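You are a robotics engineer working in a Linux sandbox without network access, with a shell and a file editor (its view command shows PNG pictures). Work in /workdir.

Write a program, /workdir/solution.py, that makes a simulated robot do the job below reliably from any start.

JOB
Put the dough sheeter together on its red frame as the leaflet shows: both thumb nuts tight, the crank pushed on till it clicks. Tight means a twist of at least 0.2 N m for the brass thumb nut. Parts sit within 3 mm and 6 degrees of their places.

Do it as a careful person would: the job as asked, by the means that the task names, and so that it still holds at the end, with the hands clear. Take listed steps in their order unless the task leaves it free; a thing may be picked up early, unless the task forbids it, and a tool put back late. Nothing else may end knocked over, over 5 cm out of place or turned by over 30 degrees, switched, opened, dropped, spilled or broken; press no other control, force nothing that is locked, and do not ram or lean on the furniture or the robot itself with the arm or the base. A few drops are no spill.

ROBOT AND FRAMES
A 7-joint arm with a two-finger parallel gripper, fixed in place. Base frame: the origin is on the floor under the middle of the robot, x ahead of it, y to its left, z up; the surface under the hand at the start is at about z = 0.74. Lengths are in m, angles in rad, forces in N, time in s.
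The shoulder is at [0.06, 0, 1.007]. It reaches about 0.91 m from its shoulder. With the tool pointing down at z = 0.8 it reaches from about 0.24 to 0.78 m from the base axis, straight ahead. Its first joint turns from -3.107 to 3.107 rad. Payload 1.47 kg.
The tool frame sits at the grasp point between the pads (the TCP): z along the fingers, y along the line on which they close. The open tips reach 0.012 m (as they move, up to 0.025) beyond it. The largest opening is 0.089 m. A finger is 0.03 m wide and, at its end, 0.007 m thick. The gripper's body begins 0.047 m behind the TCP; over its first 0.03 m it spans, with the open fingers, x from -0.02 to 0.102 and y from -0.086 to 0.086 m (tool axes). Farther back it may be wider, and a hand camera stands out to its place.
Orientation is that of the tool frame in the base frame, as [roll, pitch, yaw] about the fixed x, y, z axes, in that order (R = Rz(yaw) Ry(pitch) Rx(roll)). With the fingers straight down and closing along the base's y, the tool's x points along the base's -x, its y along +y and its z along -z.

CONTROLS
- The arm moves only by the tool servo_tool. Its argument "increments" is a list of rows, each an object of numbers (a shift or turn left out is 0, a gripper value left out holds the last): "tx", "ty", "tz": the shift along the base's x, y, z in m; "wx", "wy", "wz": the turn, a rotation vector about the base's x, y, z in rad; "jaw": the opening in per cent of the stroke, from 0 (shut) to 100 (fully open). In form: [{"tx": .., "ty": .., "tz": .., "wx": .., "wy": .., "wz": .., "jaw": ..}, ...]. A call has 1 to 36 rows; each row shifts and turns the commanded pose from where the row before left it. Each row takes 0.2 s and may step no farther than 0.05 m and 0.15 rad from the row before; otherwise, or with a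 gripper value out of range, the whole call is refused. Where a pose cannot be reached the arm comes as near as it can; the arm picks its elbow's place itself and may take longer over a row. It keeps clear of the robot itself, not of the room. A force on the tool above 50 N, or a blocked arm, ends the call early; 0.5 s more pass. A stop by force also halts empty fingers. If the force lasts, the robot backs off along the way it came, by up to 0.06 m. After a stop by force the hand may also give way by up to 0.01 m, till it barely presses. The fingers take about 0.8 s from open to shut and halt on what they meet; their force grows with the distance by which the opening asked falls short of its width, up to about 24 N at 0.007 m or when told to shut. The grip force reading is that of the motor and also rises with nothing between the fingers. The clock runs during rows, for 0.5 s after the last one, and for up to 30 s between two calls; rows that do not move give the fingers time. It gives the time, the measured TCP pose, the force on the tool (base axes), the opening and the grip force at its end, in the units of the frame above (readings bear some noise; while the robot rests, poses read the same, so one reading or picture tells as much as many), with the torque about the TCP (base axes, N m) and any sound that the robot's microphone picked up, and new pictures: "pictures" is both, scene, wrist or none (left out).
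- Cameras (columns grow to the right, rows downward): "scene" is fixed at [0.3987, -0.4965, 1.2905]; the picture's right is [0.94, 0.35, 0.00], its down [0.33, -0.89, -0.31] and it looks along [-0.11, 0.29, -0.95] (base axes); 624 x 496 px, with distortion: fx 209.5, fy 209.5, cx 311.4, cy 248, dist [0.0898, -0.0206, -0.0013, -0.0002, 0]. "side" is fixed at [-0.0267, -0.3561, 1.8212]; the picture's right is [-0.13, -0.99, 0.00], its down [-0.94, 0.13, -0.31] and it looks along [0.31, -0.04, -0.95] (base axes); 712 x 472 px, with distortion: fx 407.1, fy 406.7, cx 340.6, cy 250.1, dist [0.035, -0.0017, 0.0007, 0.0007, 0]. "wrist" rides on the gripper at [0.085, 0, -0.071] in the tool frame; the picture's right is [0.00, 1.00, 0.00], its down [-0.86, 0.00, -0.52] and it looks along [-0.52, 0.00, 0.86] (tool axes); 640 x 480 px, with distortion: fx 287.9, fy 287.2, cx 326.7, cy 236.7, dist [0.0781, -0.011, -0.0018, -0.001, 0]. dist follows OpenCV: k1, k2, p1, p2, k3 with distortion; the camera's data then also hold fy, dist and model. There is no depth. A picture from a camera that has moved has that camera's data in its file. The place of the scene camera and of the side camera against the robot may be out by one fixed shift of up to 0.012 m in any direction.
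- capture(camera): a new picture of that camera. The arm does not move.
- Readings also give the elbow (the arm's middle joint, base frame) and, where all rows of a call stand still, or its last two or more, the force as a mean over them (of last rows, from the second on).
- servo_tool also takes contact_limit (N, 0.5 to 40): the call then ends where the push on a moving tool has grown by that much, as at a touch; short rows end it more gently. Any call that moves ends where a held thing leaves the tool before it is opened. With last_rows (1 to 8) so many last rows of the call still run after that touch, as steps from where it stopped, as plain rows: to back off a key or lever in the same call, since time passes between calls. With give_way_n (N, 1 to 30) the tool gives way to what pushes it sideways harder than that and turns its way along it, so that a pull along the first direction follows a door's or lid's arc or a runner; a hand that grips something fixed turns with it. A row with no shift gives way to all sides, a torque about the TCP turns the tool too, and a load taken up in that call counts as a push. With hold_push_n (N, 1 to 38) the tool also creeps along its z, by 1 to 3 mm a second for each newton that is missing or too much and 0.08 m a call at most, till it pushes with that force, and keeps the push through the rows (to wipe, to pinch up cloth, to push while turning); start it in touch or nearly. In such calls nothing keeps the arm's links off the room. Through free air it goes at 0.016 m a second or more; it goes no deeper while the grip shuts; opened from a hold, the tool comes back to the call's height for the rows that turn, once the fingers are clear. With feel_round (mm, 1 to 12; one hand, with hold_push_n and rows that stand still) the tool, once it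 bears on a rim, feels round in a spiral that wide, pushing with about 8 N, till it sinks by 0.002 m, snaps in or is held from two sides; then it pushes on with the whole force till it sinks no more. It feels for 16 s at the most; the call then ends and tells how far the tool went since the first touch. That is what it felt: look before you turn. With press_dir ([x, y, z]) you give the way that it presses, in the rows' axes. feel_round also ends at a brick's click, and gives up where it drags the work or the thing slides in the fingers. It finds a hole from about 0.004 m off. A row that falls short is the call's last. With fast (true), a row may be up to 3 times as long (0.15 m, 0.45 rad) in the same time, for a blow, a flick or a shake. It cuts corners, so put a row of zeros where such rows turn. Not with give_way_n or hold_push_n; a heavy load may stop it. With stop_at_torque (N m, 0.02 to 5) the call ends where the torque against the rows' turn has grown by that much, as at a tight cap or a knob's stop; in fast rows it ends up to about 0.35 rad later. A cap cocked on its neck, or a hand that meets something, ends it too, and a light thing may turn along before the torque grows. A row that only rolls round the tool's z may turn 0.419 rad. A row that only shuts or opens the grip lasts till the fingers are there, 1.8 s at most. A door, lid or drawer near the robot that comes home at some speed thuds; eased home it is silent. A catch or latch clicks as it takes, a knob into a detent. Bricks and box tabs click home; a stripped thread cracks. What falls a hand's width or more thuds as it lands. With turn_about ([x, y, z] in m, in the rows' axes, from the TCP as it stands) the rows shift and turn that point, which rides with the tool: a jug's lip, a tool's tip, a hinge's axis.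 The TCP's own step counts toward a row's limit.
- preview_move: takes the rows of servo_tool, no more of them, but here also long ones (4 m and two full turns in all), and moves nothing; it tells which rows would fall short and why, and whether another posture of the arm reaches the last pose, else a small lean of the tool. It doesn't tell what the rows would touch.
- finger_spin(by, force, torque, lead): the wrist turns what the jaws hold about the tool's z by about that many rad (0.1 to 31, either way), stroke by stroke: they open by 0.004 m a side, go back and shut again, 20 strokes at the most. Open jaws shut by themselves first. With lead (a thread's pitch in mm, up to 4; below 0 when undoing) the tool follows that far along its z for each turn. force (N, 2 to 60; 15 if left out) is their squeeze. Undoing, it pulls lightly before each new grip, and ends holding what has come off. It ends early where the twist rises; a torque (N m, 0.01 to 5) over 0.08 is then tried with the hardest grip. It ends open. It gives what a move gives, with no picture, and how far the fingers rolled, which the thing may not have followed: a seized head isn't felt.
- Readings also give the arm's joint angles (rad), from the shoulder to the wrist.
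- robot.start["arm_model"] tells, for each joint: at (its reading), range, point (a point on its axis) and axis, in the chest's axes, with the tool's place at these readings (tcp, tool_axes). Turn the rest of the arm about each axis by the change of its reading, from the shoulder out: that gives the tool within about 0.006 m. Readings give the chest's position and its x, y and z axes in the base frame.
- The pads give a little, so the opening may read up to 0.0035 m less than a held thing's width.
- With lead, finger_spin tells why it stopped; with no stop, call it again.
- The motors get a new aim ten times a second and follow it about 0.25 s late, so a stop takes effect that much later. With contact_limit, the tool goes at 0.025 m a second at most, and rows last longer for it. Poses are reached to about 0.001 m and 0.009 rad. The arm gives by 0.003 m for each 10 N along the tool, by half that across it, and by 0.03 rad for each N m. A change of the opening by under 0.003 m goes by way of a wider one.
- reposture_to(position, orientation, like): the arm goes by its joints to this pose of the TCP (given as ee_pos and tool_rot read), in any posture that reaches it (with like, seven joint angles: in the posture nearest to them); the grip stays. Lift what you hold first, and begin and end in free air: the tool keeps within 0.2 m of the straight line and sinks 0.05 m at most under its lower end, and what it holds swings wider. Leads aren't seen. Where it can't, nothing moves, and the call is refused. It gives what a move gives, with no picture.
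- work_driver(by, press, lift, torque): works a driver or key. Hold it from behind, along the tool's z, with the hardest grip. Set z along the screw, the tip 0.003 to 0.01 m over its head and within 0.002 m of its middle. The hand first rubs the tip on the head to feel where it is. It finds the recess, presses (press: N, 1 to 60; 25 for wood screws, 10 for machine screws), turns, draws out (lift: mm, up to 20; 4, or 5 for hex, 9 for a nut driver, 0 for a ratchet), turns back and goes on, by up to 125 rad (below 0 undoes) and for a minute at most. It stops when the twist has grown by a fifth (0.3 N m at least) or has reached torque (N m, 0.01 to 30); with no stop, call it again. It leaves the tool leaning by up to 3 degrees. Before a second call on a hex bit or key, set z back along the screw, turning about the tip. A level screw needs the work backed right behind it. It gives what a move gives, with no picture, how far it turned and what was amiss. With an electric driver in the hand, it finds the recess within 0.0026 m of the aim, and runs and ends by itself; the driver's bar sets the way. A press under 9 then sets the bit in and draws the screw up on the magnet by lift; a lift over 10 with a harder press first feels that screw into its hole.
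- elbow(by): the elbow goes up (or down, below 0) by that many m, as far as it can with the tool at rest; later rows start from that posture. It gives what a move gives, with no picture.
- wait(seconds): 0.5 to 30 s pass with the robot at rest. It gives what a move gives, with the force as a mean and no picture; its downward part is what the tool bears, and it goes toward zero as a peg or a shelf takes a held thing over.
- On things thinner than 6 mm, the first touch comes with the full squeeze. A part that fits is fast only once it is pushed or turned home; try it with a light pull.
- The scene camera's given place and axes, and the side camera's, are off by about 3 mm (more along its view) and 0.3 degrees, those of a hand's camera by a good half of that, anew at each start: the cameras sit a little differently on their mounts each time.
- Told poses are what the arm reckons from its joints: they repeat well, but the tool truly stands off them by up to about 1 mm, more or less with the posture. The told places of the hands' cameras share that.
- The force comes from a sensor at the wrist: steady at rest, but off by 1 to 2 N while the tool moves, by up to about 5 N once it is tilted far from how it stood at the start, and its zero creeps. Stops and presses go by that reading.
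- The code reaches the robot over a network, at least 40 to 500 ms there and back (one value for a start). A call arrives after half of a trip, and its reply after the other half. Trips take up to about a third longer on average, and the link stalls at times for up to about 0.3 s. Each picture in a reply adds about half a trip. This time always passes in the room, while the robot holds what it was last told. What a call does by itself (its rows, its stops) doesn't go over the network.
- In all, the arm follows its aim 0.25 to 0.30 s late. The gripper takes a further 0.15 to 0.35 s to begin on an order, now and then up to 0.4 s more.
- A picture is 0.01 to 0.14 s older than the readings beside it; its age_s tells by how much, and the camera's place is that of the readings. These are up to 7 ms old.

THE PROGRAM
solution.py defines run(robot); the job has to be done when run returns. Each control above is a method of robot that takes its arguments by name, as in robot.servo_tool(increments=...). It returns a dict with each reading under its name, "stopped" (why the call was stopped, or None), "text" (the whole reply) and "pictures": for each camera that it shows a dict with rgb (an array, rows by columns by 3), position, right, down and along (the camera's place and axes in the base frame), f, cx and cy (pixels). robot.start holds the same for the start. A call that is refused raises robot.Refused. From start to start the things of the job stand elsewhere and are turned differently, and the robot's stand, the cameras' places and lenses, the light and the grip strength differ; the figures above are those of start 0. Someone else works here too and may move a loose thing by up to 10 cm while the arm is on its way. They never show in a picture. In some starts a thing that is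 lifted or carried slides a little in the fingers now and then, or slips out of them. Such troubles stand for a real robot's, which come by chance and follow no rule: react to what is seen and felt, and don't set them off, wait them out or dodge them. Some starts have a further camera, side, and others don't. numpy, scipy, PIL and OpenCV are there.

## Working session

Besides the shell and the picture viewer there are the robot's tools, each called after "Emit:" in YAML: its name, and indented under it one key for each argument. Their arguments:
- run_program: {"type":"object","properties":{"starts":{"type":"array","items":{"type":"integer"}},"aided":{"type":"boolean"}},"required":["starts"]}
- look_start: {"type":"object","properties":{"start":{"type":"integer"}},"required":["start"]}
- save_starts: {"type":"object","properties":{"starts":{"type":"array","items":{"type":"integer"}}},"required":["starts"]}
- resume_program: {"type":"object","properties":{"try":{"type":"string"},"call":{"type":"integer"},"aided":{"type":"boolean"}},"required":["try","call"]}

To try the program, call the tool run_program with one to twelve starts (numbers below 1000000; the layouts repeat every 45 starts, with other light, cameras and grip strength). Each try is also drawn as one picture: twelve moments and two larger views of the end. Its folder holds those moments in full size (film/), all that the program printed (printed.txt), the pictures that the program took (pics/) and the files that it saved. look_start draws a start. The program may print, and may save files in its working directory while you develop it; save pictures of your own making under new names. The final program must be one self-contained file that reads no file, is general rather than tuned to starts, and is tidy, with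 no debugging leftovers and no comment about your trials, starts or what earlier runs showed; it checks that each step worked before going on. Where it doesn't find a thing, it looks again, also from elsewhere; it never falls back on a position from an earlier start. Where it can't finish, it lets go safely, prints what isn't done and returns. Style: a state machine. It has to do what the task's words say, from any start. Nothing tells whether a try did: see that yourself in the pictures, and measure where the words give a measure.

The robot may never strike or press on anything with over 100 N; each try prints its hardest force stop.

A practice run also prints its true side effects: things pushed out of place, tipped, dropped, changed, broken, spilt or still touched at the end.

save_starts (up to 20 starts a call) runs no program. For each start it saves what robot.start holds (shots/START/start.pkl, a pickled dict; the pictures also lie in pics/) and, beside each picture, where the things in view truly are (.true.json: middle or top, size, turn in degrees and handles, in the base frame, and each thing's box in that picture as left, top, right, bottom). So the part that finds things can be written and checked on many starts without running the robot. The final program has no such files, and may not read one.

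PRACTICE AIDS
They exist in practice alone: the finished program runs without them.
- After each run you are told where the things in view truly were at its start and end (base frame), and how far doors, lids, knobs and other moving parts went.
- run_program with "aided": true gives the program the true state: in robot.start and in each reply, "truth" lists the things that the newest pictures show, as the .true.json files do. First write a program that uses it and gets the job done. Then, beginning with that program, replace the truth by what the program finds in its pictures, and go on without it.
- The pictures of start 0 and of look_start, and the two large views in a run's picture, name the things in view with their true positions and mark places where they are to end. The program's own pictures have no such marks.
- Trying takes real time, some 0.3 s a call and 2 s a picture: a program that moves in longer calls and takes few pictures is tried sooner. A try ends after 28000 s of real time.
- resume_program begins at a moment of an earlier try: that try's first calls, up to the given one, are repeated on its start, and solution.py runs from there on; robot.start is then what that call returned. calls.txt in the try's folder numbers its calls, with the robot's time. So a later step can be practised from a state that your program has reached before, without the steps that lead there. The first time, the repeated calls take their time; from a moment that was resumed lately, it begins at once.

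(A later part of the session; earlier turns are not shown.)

View /workdir/tmp/a.png

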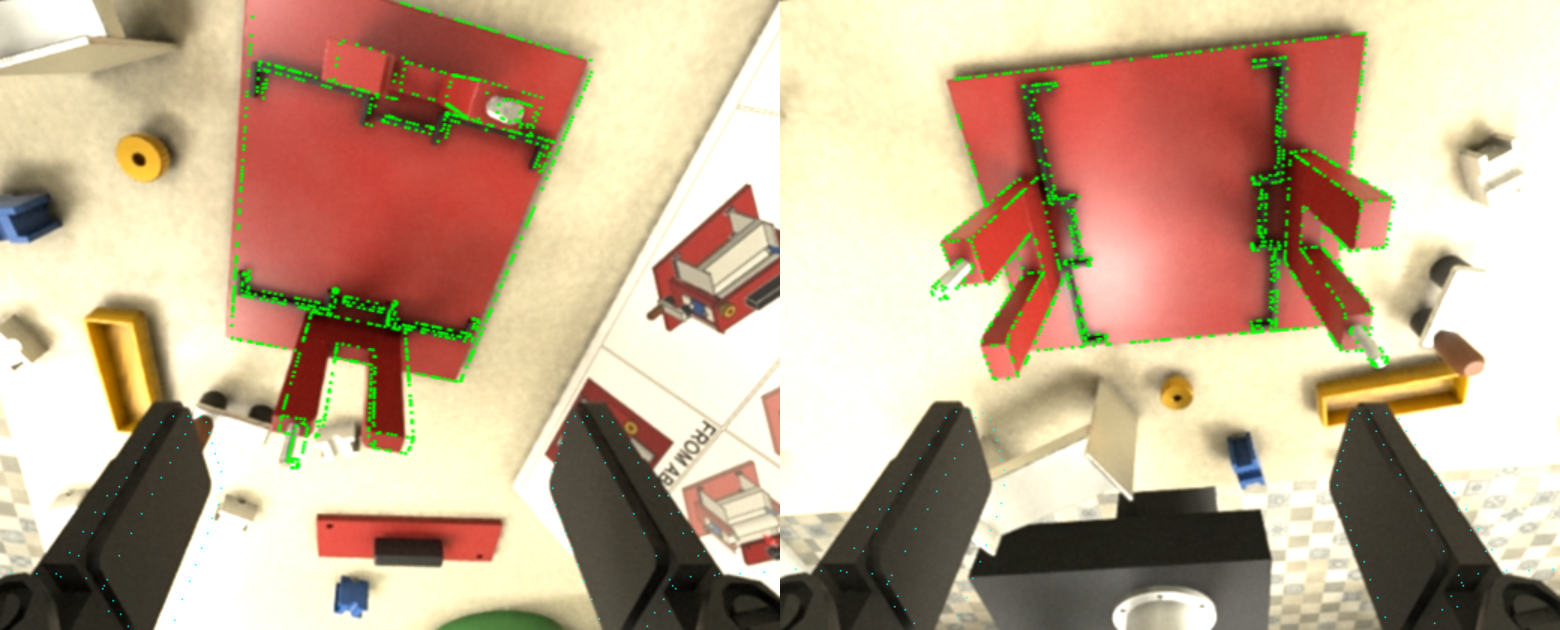

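```bash
cd /workdir && wc -l src/*.py && cat src/a_head.py src/b_shape.py
```

```text
   84 src/a_head.py
  113 src/b_shape.py
   95 src/c_models.py
  305 src/d_vision.py
  242 src/e_scene.py
  168 src/f_arm.py
  236 src/g_plan.py
  605 src/h_job.py
 1848 total
"""Assembles the dough sheeter on its red frame, in the order of the leaflet."""
import collections
import functools
import itertools

import cv2
import numpy as np
from scipy.spatial import ConvexHull
from scipy.spatial.transform import Rotation

MM = 0.001
TABLE_Z = 0.74
UP = np.array([0.0, 0.0, 1.0])


# ---------------------------------------------------------------- poses

def unit(v):
    v = np.asarray(v, float)
    return v / np.linalg.norm(v)


def wrap(angle, period=2 * np.pi):
    return (angle + period / 2) % period - period / 2


def pose(position=(0, 0, 0), rotvec=(0, 0, 0)):
    T = np.eye(4)
    T[:3, :3] = cv2.Rodrigues(np.asarray(rotvec, float))[0]
    T[:3, 3] = position
    return T


def shift(x=0.0, y=0.0, z=0.0):
    return pose((x, y, z))


def rot_x(a):
    return pose(rotvec=(a, 0, 0))


def rot_y(a):
    return pose(rotvec=(0, a, 0))


def rot_z(a):
    return pose(rotvec=(0, 0, a))


def inv(T):
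    out = np.eye(4)
    out[:3, :3] = T[:3, :3].T
    out[:3, 3] = -T[:3, :3].T @ T[:3, 3]
    return out


def apply(T, points):
    return np.asarray(points, float) @ T[:3, :3].T + T[:3, 3]


def rotvec_of(T):
    return Rotation.from_matrix(T[:3, :3]).as_rotvec()


def twist_of(T):
    return np.r_[T[:3, 3], rotvec_of(T)]


def heading(v):
    return float(np.arctan2(v[1], v[0]))


def adjoint(T):
    """Carries a small (shift, turn) from the axes of T into the outer axes."""
    A = np.zeros((6, 6))
    A[:3, :3] = A[3:, 3:] = T[:3, :3]
    A[:3, 3:] = np.cross(T[:3, 3], T[:3, :3].T).T
    return A


def moved(T, offset):
    out = T.copy()
    out[:3, 3] += offset
    return out


# ---------------------------------------------------------------- solid models

def box(xs, ys, zs):
    return np.array(list(itertools.product(xs, ys, zs)), float)


def prism(outline, axis, ends):
    return np.array([np.insert(np.array(p, float), axis, e) for p in outline for e in ends])


def rod(axis, middle, profile, sides=28):
    """A turned solid; profile lists (place along the axis, radius)."""
    angles = np.arange(sides) * 2 * np.pi / sides
    ring = np.c_[np.cos(angles), np.sin(angles)]
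    return np.vstack([np.insert(middle + r * ring, axis, at, axis=1) for at, r in profile])


def mirrored(solids, *signs):
    return list(solids) + [s * np.array(signs) for s in solids]


class Shape:
    """A union of convex solids (corners in mm), with points along its edges."""

    def __init__(self, solids, spacing=2.0):
        self.solids = [np.asarray(s, float) * MM for s in solids]
        self.corners = np.vstack(self.solids)
        planes, edges, first = [], [], 0
        for solid in self.solids:
            hull = ConvexHull(solid)
            planes.append(np.unique(hull.equations.round(6), axis=0))
            for face, others in enumerate(hull.neighbors):
                for k, other in enumerate(others):
                    a, b = hull.equations[face, :3], hull.equations[other, :3]
                    if other > face and a @ b < 0.99999:
                        i, j = np.delete(hull.simplices[face], k)
                        count = max(1, round(np.linalg.norm(solid[i] - solid[j]) / MM / spacing))
                        edges += [np.r_[first + i, first + j, (n + 0.5) / count, a, b, 0.5 / count]
                                  for n in range(count)]
            first += len(solid)
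        self.planes = np.vstack(planes)
        self.firsts = np.cumsum([0] + [len(p) for p in planes[:-1]])
        edges = np.array(edges)
        start, end = self.corners[edges[:, 0].astype(int)], self.corners[edges[:, 1].astype(int)]
        points = start + (end - start) * edges[:, 2:3]
        tangents = (end - start) / np.linalg.norm(end - start, axis=1, keepdims=True)
        a, b = edges[:, 3:6], edges[:, 6:9]
        angles = (np.arange(24) + 0.5) * np.pi / 12
        filled = np.mean([self.depth(points + 2e-4 * (np.cos(t) * a + np.sin(t) * np.cross(tangents, a))) > -1e-6
                          for t in angles], axis=0)
        smooth = np.sum(a * b, axis=1) > 0.8
        keep = np.where(smooth, filled < 0.55, (np.abs(filled - 0.5) > 0.09) & (filled < 0.9))
        keep = np.random.default_rng(0).permutation(np.flatnonzero(keep))
        self.lengths = (2 * np.linalg.norm(end - start, axis=1) * edges[:, 9])[keep]
        self.points, self.tangents, self.smooth = points[keep], tangents[keep], smooth[keep]
        self.side_a, self.side_b = a[keep], b[keep]
        self.low, self.high = self.corners.min(0), self.corners.max(0)
        self.middle = (self.low + self.high) / 2
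        self.radius = np.linalg.norm(self.corners - self.middle, axis=1).max()

    def depth(self, points):
        """How deep each point lies in the shape; below 0 outside."""
        heights = self.planes[:, :3] @ points.T + self.planes[:, 3:]
        return -np.maximum.reduceat(heights, self.firsts).min(axis=0)

    def hides(self, points, eye, margin=-1e-4):
        """Which points the shape, grown by margin, hides from the eye."""
        heights = self.planes[:, :3] @ points.T + self.planes[:, 3:] - margin
        rates = self.planes[:, :3] @ (eye - points).T
        rates[np.abs(rates) < 1e-12] = 1e-12
        cuts = -heights / rates
        enter = np.maximum.reduceat(np.where(rates < 0, cuts, 0.0), self.firsts)
        leave = np.minimum.reduceat(np.where(rates > 0, cuts, 1.0), self.firsts)
        return (np.maximum(enter, 0) < np.minimum(leave, 1)).any(axis=0)

    def edges_seen(self, eye, most=900):
        """The indices of edge points that show from the eye."""
        rays = eye - self.points
        a, b = np.sum(rays * self.side_a, axis=1) > 0, np.sum(rays * self.side_b, axis=1) > 0
        index = np.flatnonzero(np.where(self.smooth, a != b, a | b))[:most]
        return index[~self.hides(self.points[index], eye)]

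    def inner(self):
        """Points spread through the shape's volume."""
        points = np.random.default_rng(0).uniform(self.low, self.high, (3000, 3))
        return points[self.depth(points) > 0][:60]

    def probes(self):
        """A thinned set of surface points, for clearance tests."""
        points = np.vstack([self.corners, self.points])
        return points[np.unique(np.round(points / 0.004), axis=0, return_index=True)[1]]


def gap(shape_a, pose_a, shape_b, pose_b, limit=0.02):
    """About the least distance between two placed shapes, up to limit."""
    between = inv(pose_b) @ pose_a
    if np.linalg.norm(apply(between, shape_a.middle) - shape_b.middle) > shape_a.radius + shape_b.radius + limit:
        return limit
    least = limit
    for mover, other, T in ((shape_a, shape_b, between), (shape_b, shape_a, inv(between))):
        points = apply(T, mover.probes)
        near = np.all((points > other.low - limit) & (points < other.high + limit), axis=1)
        if near.any():
            least = min(least, -other.depth(points[near]).max())
    return least


def lowest(shape, T):
    return apply(T, shape.corners)[:, 2].min()
```

```bash
cd /workdir && cat src/c_models.py src/d_vision.py
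```

```text
def frame_solids():
    post = prism([(12.6, 43.8), (33.9, 43.8), (33.9, 116), (15.1, 116), (12.6, 111)], 0, (74.1, 85.9))
    fence = (11.8, 18.4)
    quarter = [post, box((65.8, 68.5), (19.3, 81), fence), box((52.3, 65.8), (19.3, 21.9), fence),
               box((52.3, 65.8), (78.3, 81), fence)]
    half = mirrored(quarter, 1, -1, 1) + [
        box((74.1, 85.9), (-33.9, 33.9), (11.8, 43.8)), box((56.7, 59.4), (-13.7, 13.7), fence),
        rod(2, (80, -23), [(116, 3), (138.7, 3), (139.6, 2.2)], 16)]
    return mirrored(half, -1, -1, 1) + [box((-109.6, 109.6), (-87.7, 87.7), (0, 11.8))]


def block_solids(height, notch_below):
    """An H-shaped block that rides on the posts, with a half-round notch on top."""
    angles = np.linspace(0, np.pi / 2, 5)
    ys, deep = 5.5 * np.sin(angles), 5.5 * np.cos(angles)
    top, foot = height - 0.1 - deep, 0.1 + deep * notch_below
    zs = (0.1, height - 0.1)
    half = [prism([(ys[i], foot[i]), (ys[i + 1], foot[i + 1]), (ys[i + 1], top[i + 1]), (ys[i], top[i])],
                  0, (-10.55, 10.55)) for i in range(4)]
    half += [box((-10.55, 10.55), (5.5, 12), zs)] + mirrored([box((6.67, 10.55), (12, 16.9), zs)], -1, 1, 1)
    return mirrored(half, 1, -1, 1)


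def tray_solids():
    walls = [box((-55.3, 55.3), (14.9, 17.3), (0, 17.9)), box((52.9, 55.3), (-14.9, 14.9), (0, 17.9))]
    return mirrored(walls, -1, -1, 1) + [box((-52.9, 52.9), (-14.9, 14.9), (0, 2))]


def roller_solids(drive):
    solids = [rod(0, (0, 0), [(-a, r), (b, r)], 24) for a, b, r in
              ((59.5, 59.5, 15), (67.4, 67.4, 8), (93.6, 99.6 if drive else 93.6, 5))]
    return solids + [rod(0, (0, 0), [(99.6, 3.7), (115.4, 3.7)], 24)] * drive


def rest_solids():
    chocks = [box((43.5, 53.4), ys, (7.7, 16)) for ys in ((16, 22), (50, 56))]
    return [box((-59.8, 59.8), (-65.6, 65.6), (0, 7.7))] + mirrored(mirrored(chocks, -1, 1, 1), 1, -1, 1)


def table_solids():
    return mirrored([box((62.2, 64.8), (-26.8, 26.8), (0, 82.3))], -1, 1, 1) + [
        box((-62.2, 62.2), (-26.5, 26.5), (50.6, 65.4))]


def bridge_solids():
    hole = rod(2, (80, -23), [(7.8, 3.6), (8.05, 3.6)], 12)
    return [box((-93.8, 93.8), (-31.9, 31.9), (0, 7.8)), box((-34.3, 34.3), (-8.5, 8.5), (7.8, 29.8))] + mirrored(
        [hole], -1, -1, 1)


def nut_solids():
    return [rod(2, (0, 0), [(6, 12.85), (16, 12.85), (16.9, 12)], 32), rod(2, (0, 0), [(0, 9), (6, 9)], 20),
            rod(2, (0, 0), [(16.9, 3.85), (17.15, 3.85)], 16)]


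def crank_solids():
    """The hub's socket opens downward at the origin."""
    return [rod(2, (0, 0), [(0, 10.8), (16.3, 10.8)]), rod(2, (40, 0), [(0, 10), (16.3, 10)]),
            box((-9.6, 50.3), (-9.3, 9.3), (16.3, 25.4)), rod(2, (40, 0), [(25.4, 6.3), (30, 9), (58, 9), (62, 6.1)])]


def leaflet_solids():
    """The sheet leans back from its lower edge, which lies along y."""
    return [prism([(0, 2), (148.5, 259.2), (149.5, 258.7), (1, 1.5)], 1, (-210, 210))]


def fingertip(opening):
    """How far the tips reach beyond the tool's origin at this opening."""
    return float(np.interp(opening, [0.02, 0.035, 0.045, 0.062, 0.075, 0.089],
                           [0.025, 0.0242, 0.023, 0.0199, 0.0166, 0.0122]))


@functools.cache
def fingers_shape(opening_mm):
    pad, tip = opening_mm / 2, fingertip(opening_mm * MM) / MM
    outline = [(-11, tip), (11, tip), (15, tip - 4), (15, tip - 43), (-15, tip - 43), (-15, tip - 4)]
    elbow = min(pad + 44, 86)
    finger = [prism(outline, 1, (pad, pad + 6.8)), box((-9, 9), (pad + 6.8, pad + 13), (tip - 43, tip - 19)),
              prism([(pad, tip - 42), (pad + 16, tip - 41), (elbow, tip - 66), (elbow, -80), (35, -95),
                     (10, -70)], 0, (-17, 17))]
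    return Shape(mirrored(finger, 1, -1, 1), spacing=4)


def fingers_at(opening):
    """The fingers at this opening, in tool axes."""
    return fingers_shape(round(opening / MM))


HAND_BODY = Shape([box((-20, 30), (-36, 36), (-46, -77)),
                   np.vstack([box((-20, 20), (-40, 40), (-70,)), box((-40, 40), (-52, 52), (-110, -150))]),
                   box((66, 102), (-25, 25), (-97, -55)), box((-56, -34), (-26, 26), (-128, -72)),
                   prism([(30, -130), (40, -130), (80, -88), (70, -84)], 1, (-6, 6)),
                   rod(2, (0, 0), [(-290, 55), (-150, 50)], 8)], spacing=6)


# ---------------------------------------------------------------- pictures

Outline = collections.namedtuple("Outline", "index pixels normals weights share")
Support = collections.namedtuple("Support", "rating share amount")

EDGE_BY_CHANCE = 30
MAP_CORNER, MAP_CELL, MAP_SIZE = np.array([-0.5, -1.05]), 0.003, (540, 700)


@functools.cache
def undistortion(lens, size):
    fx, fy, cx, cy = lens[:4]
    K = np.array([[fx, 0, cx], [0, fy, cy], [0, 0, 1]])
    return cv2.initUndistortRectifyMap(K, np.array(lens[4:]), None, K, size, cv2.CV_32F)


def blur(image, sigma):
    return cv2.GaussianBlur(image, (0, 0), sigma)


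def disc(radius):
    return cv2.getStructuringElement(cv2.MORPH_ELLIPSE, (2 * radius + 1, 2 * radius + 1))


def ramp(values, low, high):
    return np.clip((values - low) / (high - low), 0, 1)


class View:
    """A picture of the hand camera, freed of distortion, with the camera's pose."""

    def __init__(self, picture, camera_error, tool, opening):
        lens = (picture["f"], picture["fy"], picture["cx"], picture["cy"], *np.ravel(picture["dist"]).tolist())
        self.height, self.width = picture["rgb"].shape[:2]
        columns, rows = undistortion(lens, (self.width, self.height))
        self.focal, self.centre = np.array(lens[:2]), np.array(lens[2:4])
        self.image = blur(cv2.remap(picture["rgb"].astype(np.float32), columns, rows, cv2.INTER_CUBIC), 0.5)
        inside = (columns > 1) & (columns < self.width - 2) & (rows > 1) & (rows < 0.92 * self.height)
        self.usable = cv2.erode(inside.astype(np.uint8), disc(3), borderValue=0) > 0
        self.told = pose(picture["position"])
        self.told[:3, :3] = Rotation.from_matrix(
            np.array([picture["right"], picture["down"], picture["along"]]).T).as_matrix()
        self.pose = self.told @ camera_error
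        self.tool, self.hand = tool, fingers_at(opening)
        self.tints, self.widened = {}, {}

    @property
    def eye(self):
        return self.pose[:3, 3]

    def pixels(self, points):
        local = apply(inv(self.pose), points)
        return local[..., :2] / np.maximum(local[..., 2:], 0.005) * self.focal + self.centre

    def cells(self, points, offsets):
        """The column and row of each point under each offset, held to the picture's border."""
        x, y, z = (apply(inv(self.pose), points).T.astype(np.float32)[:, None, :]
                   + (offsets @ self.pose[:3, :3]).T.astype(np.float32)[:, :, None])
        z = np.maximum(z, 0.005)
        return [np.clip(c / z * np.float32(self.focal[k]) + np.float32(self.centre[k] + 0.5), 0, size - 1).astype(int)
                for k, (c, size) in enumerate(((x, self.width), (y, self.height)))]

    def on_level(self, pixels, z):
        """Where the rays through these pixels meet the height z."""
        flat = (np.atleast_2d(pixels) - self.centre) / self.focal
        rays = np.c_[flat, np.ones(len(flat))] @ self.pose[:3, :3].T
        return self.eye + rays * (z - self.eye[2]) / np.minimum(rays[:, 2:], -0.05)

    def at(self, image, pixels):
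        """The image's values at these pixels, and 0 outside it."""
        u, v = np.round(pixels).astype(int).T
        inside = (u >= 0) & (u < self.width) & (v >= 0) & (v < self.height)
        return image[v * inside, u * inside] * inside

    def covers(self, point, radius):
        """Whether a good part of a ball round the point shows."""
        ring = point + 0.6 * radius * np.array([[0, 0, 0], [1, 0, 0], [-1, 0, 0], [0, 1, 0], [0, -1, 0]])
        return self.at(self.clear, self.pixels(ring)).sum() >= 2

    def silhouette(self, shape, T, grow=0):
        mask = np.zeros((self.height, self.width), np.uint8)
        for solid in shape.solids:
            points = apply(T, solid)
            if apply(inv(self.pose), points)[:, 2].min() > 0.005:
                cv2.fillConvexPoly(mask, cv2.convexHull(self.pixels(points).round().astype(np.int32)), 1)
        return cv2.dilate(mask, disc(grow)) > 0

    def clear(self):
        """The pixels that the hand does not cover."""
        return self.usable & ~self.silhouette(self.hand, self.tool, 4)

    def slopes(self):
        smooth = blur(self.image, 0.5)
        return [cv2.Sobel(smooth, cv2.CV_32F, dx, 1 - dx, scale=1 / 8) for dx in (1, 0)]

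    def steepness(self):
        return np.sqrt(sum(slope ** 2 for slope in self.slopes()).sum(axis=2))

    def edge_maps(self):
        """For each of twelve directions, how well each pixel passes for an edge across it, in per cent."""
        gx, gy = self.slopes()
        xx, xy, yy = ((a * b).sum(axis=2) for a, b in ((gx, gx), (gx, gy), (gy, gy)))
        maps = []
        for angle in np.arange(12) * np.pi / 12:
            c, s = np.float32(np.cos(angle)), np.float32(np.sin(angle))
            square = np.maximum(c * c * xx + 2 * c * s * xy + s * s * yy, 0)
            across, along = np.sqrt(square), np.sqrt(np.maximum(xx + yy - square, 0))
            line = cv2.line(np.zeros((3, 3), np.uint8), (round(1 - c), round(1 - s)), (round(1 + c), round(1 + s)), 1)
            crest = across / (cv2.dilate(across, line) + 1e-3)
            straight = ramp(across / (across + along + 1e-3), 0.55, 0.75)
            maps.append((100 * ramp(across, 2.5, 9) * straight * ramp(crest, 0.45, 0.9) + 0.5).astype(np.uint8))
        return np.array(maps)

    def evidence(self, grow):
        """The edge maps, widened: above 0 for an edge, below 0 for none, 0 where nothing shows."""
        if grow not in self.widened:
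            kernel = np.ones((grow + 1, grow + 1), np.uint8)
            maps = np.array([cv2.dilate(m, kernel) for m in self.edge_maps], np.int8)
            self.widened = dict(list(self.widened.items())[-1:]) | {grow: (maps - EDGE_BY_CHANCE) * self.clear}
        return self.widened[grow]

    def chroma(self):
        logs = np.log(np.maximum(blur(self.image, 0.8), 0) + 4)
        return logs[..., [0, 2]] - logs[..., [1]]

    def dark(self):
        brightness = self.image.max(axis=2)
        return cv2.dilate((brightness < 0.3 * np.median(brightness)).astype(np.float32), disc(2))

    def tint(self, name, table_chroma):
        """How well each pixel goes with a colour, judged against that of the table."""
        if name not in self.tints:
            red, blue = np.moveaxis(self.chroma - table_chroma, 2, 0)
            if name == "red":
                fit_ = ramp(red, 0.45, 0.6) * ramp(blue, -0.25, -0.15)
            elif name == "blue":
                fit_ = ramp(blue - red, 0.4, 0.6) * ramp(blue, 0.2, 0.3)
            elif name == "yellow":
                fit_ = ramp(-blue, 0.4, 0.55)
            elif name == "brown":
                fit_ = ramp(red, 0.12, 0.2) * ramp(-blue, 0.05, 0.12) * ramp(blue, -0.6, -0.45)
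            elif name == "green":
                fit_ = ramp(-red, 0.25, 0.4) * ramp(-blue, -0.25, -0.15)
            elif name == "bare":
                fit_ = (blur(np.hypot(red, blue), 1.5) < 0.06) & (blur(self.steepness, 1.5) < 5.5)
            else:
                busy = cv2.morphologyEx((self.steepness > 9).astype(np.float32), cv2.MORPH_CLOSE, disc(3))
                fit_ = np.maximum(busy, ramp(blur(np.hypot(red, blue), 1.0), 0.05, 0.1))
            self.tints[name] = (fit_ * self.clear).astype(np.float16)
        return self.tints[name].astype(np.float32)

    def from_above(self, image, z):
        """The image laid on the height z, in the cells of the table's map."""
        seen = inv(self.pose) @ shift(*MAP_CORNER, z)
        K = np.array([[self.focal[0], 0, self.centre[0]], [0, self.focal[1], self.centre[1]], [0, 0, 1]])
        H = K @ np.c_[seen[:3, :2] * MAP_CELL, seen[:3, 3]]
        flat = cv2.warpPerspective(image.astype(np.float32), H, MAP_SIZE, flags=cv2.WARP_INVERSE_MAP | 1)
        return flat * (np.add.outer(H[2, 1] * np.arange(MAP_SIZE[1]), H[2, 0] * np.arange(MAP_SIZE[0])) > -H[2, 2])

    def outline(self, shape, T, blockers=(), most=900):
        """The shape's edge points that show in the picture."""
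        index = shape.edges_seen(apply(inv(T), self.eye), most)
        points = apply(T, shape.points[index])
        pixels = self.pixels(points)
        keep = self.at(self.usable, pixels) & ((points - self.eye) @ self.pose[:3, 2] > 0.03)
        for other, place, margin in [(self.hand, self.tool, 0.0015)] + [(s, P, -2e-4) for s, P in blockers]:
            if keep.any():
                keep[keep] = ~other.hides(apply(inv(place), points[keep]), apply(inv(place), self.eye), margin)
        share = keep.sum() / max(len(keep), 1)
        index, points, pixels = index[keep], points[keep], pixels[keep]
        along = self.pixels(points + shape.lengths[index, None] * shape.tangents[index] @ T[:3, :3].T) - pixels
        lengths = np.linalg.norm(along, axis=1) + 1e-9
        return Outline(index, pixels, along[:, ::-1] * [1, -1] / lengths[:, None], np.minimum(lengths / 4, 1), share)

    def nearest_edges(self, pixels, normals, reach):
        """How far along each normal the picture's nearest edge lies, and how strong it is."""
        steps = np.arange(-reach - 1.5, reach + 1.51, 0.5)
        line = pixels[:, None] + normals[:, None] * steps[None, :, None]
        profile = 0
        for aside in (-1.5, 0, 1.5):
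            spots = (line + aside * (normals[:, ::-1] * [-1, 1])[:, None]).astype(np.float32)
            profile = profile + cv2.remap(self.image, spots[..., 0], spots[..., 1], cv2.INTER_CUBIC) / 3
        slope, steps = np.linalg.norm(profile[:, 2:] - profile[:, :-2], axis=2), steps[2:-2]
        before, here, after = slope[:, :-2], slope[:, 1:-1], slope[:, 2:]
        merit = (here >= np.maximum(before, after)) * np.minimum(here, 25) * np.exp(-(steps / reach) ** 2)
        pick = np.arange(len(pixels)), merit.argmax(axis=1)
        a, b, c = before[pick], here[pick], after[pick]
        offsets = steps[pick[1]] + np.clip(0.25 * (a - c) / np.minimum(a - 2 * b + c, -1e-6), -0.5, 0.5)
        return offsets, b * (merit[pick] > 0)

    def equations(self, shape, T, blockers, reach):
        """The normal equations for a small (shift, turn) of T in its own axes."""
        index, pixels, normals, weights, _ = self.outline(shape, T, blockers)
        if len(index) == 0:
            return np.zeros((6, 6)), np.zeros(6)
        offsets, strengths = self.nearest_edges(pixels, normals, reach)
        weights = weights * ramp(strengths, 3, 13) / (1 + (offsets / (0.35 * reach)) ** 2)
        seen = inv(self.pose) @ T
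        local = apply(seen, shape.points[index])
        flat = normals * self.focal / local[:, 2:]
        pull = np.c_[flat, -np.sum(flat * local[:, :2], axis=1) / local[:, 2]] @ seen[:3, :3]
        J = np.c_[pull, np.cross(shape.points[index], pull)]
        return J.T @ (J * weights[:, None]), J.T @ (weights * offsets)

    def support(self, shape, T, blockers=()):
        """How far above chance the picture bears out the edges that show, their share of all, and their amount."""
        _, pixels, normals, weights, share = self.outline(shape, T, blockers)
        if len(pixels) < 8:
            return Support(0.0, 0.0, 0.0)
        offsets, _ = self.nearest_edges(pixels, normals, 2)
        u, v = np.round(pixels + normals * np.clip(offsets, -0.8, 0.8)[:, None]).astype(int).T
        found = np.average(self.edge_maps[direction_bins(normals), v, u], weights=weights)
        return Support((float(found) - EDGE_BY_CHANCE) / 100, share, weights.sum())


def direction_bins(normals):
    return np.round(np.arctan2(normals[:, 1], normals[:, 0]) * 12 / np.pi).astype(int) % 12


def spread(shifts, turns, axes=np.eye(4)):
    """Prior weights for a pose that is unsure by these shifts and turns; axes is that pose in their frame."""
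    carry = adjoint(axes)
    return carry.T @ np.diag(np.r_[np.broadcast_to(shifts, 3), np.broadcast_to(turns, 3)] ** -2.0) @ carry


def level_freedom(T):
    """Prior weights for a thing that can only slide and turn on a level surface."""
    return spread((0.01, 0.01, 1e-4), (1e-3, 1e-3, 0.3), moved(T, -T[:3, 3]))


def fit(shape, start, views, prior, blockers=(), reaches=(3, 2, 2, 1.5, 1.5)):
    """The pose near start at which the shape's edges lie on those in the pictures."""
    T = start
    for reach in reaches:
        H, g = prior.copy(), -prior @ twist_of(inv(start) @ T)
        for view in views:
            dH, dg = view.equations(shape, T, blockers, reach)
            H, g = H + dH, g + dg
        step = np.linalg.solve(H, g)
        T = T @ pose(step[:3], step[3:])
    return T


def backing(shape, T, views, blockers=()):
    """The support of several pictures taken together."""
    rating, share, amount = np.array([view.support(shape, T, blockers) for view in views]).T
    return Support(rating @ amount / max(amount.sum(), 1e-6), share.max(), amount.sum())


def calibrate(shape, start, views, blockers=()):
    """Fits the camera's offset on its mount together with one thing's pose; gives both."""
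    T, error = start, np.eye(4)
    prior = np.zeros((12, 12))
    prior[:6, :6], prior[6:, 6:] = level_freedom(start), spread((0.002, 0.002, 0.004), 0.004)
    for reach in (5, 4, 3, 3, 2, 2, 1.5, 1.5):
        H, g = prior.copy(), -prior @ np.r_[twist_of(inv(start) @ T), twist_of(error)]
        for view in views:
            view.pose = view.told @ error
            dH, dg = view.equations(shape, T, blockers, reach)
            carry = -adjoint(inv(T) @ view.pose)
            slack = dH @ carry @ np.linalg.inv(carry.T @ dH @ carry + spread(0.0004, 0.001)) @ carry.T
            both = np.c_[np.eye(6), carry]
            H, g = H + both.T @ (dH - slack @ dH) @ both, g + both.T @ (dg - slack @ dg)
        step = np.linalg.solve(H, g)
        T, error = T @ pose(step[:3], step[3:6]), error @ pose(step[6:9], step[9:])
    return T, error


def grid_of(span, step, axes=((1, 0, 0), (0, 1, 0))):
    """Offsets that fill a disc in the plane of two axes."""
    line = np.arange(-round(span / step), round(span / step) + 1) * step
    return np.array([(a, b) for a in line for b in line if np.hypot(a, b) <= span + step / 2]) @ np.array(axes)


def scan(shape, starts, views, grid, step, tints=None, blockers=()):
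    """Tries each start under each offset of the grid; gives each one's best (score, pose), best first."""
    found = []
    for T in starts:
        edges, colour, shown = np.zeros((3, len(grid)))
        for n, view in enumerate(views):
            index = shape.edges_seen(apply(inv(T), view.eye), 220)
            if blockers:
                index = view.outline(shape, T, blockers, 400)[0]
            if len(index) < 8:
                continue
            points = apply(T, shape.points[index])
            along = view.pixels(points + 1e-4 * shape.tangents[index] @ T[:3, :3].T) - view.pixels(points)
            distance = np.median(np.linalg.norm(points - view.eye, axis=1))
            maps = view.evidence(int(np.clip(round(step * view.focal[0] / distance), 1, 12)))
            u, v = view.cells(points, grid)
            edges += maps[direction_bins(along[:, ::-1] * [1, -1]), v, u].mean(axis=1) / 100
            shown += view.clear[v, u].mean(axis=1)
            if tints:
                u, v = view.cells(apply(T, shape.inner[:30]), grid)
                colour += ((tints[n][v, u] - 0.5) * view.clear[v, u]).mean(axis=1)
        scores = (edges + 0.4 * colour) / (shown + 0.3)
        found.append((scores.max(), moved(T, grid[scores.argmax()])))
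    return sorted(found, key=lambda item: -item[0])
```

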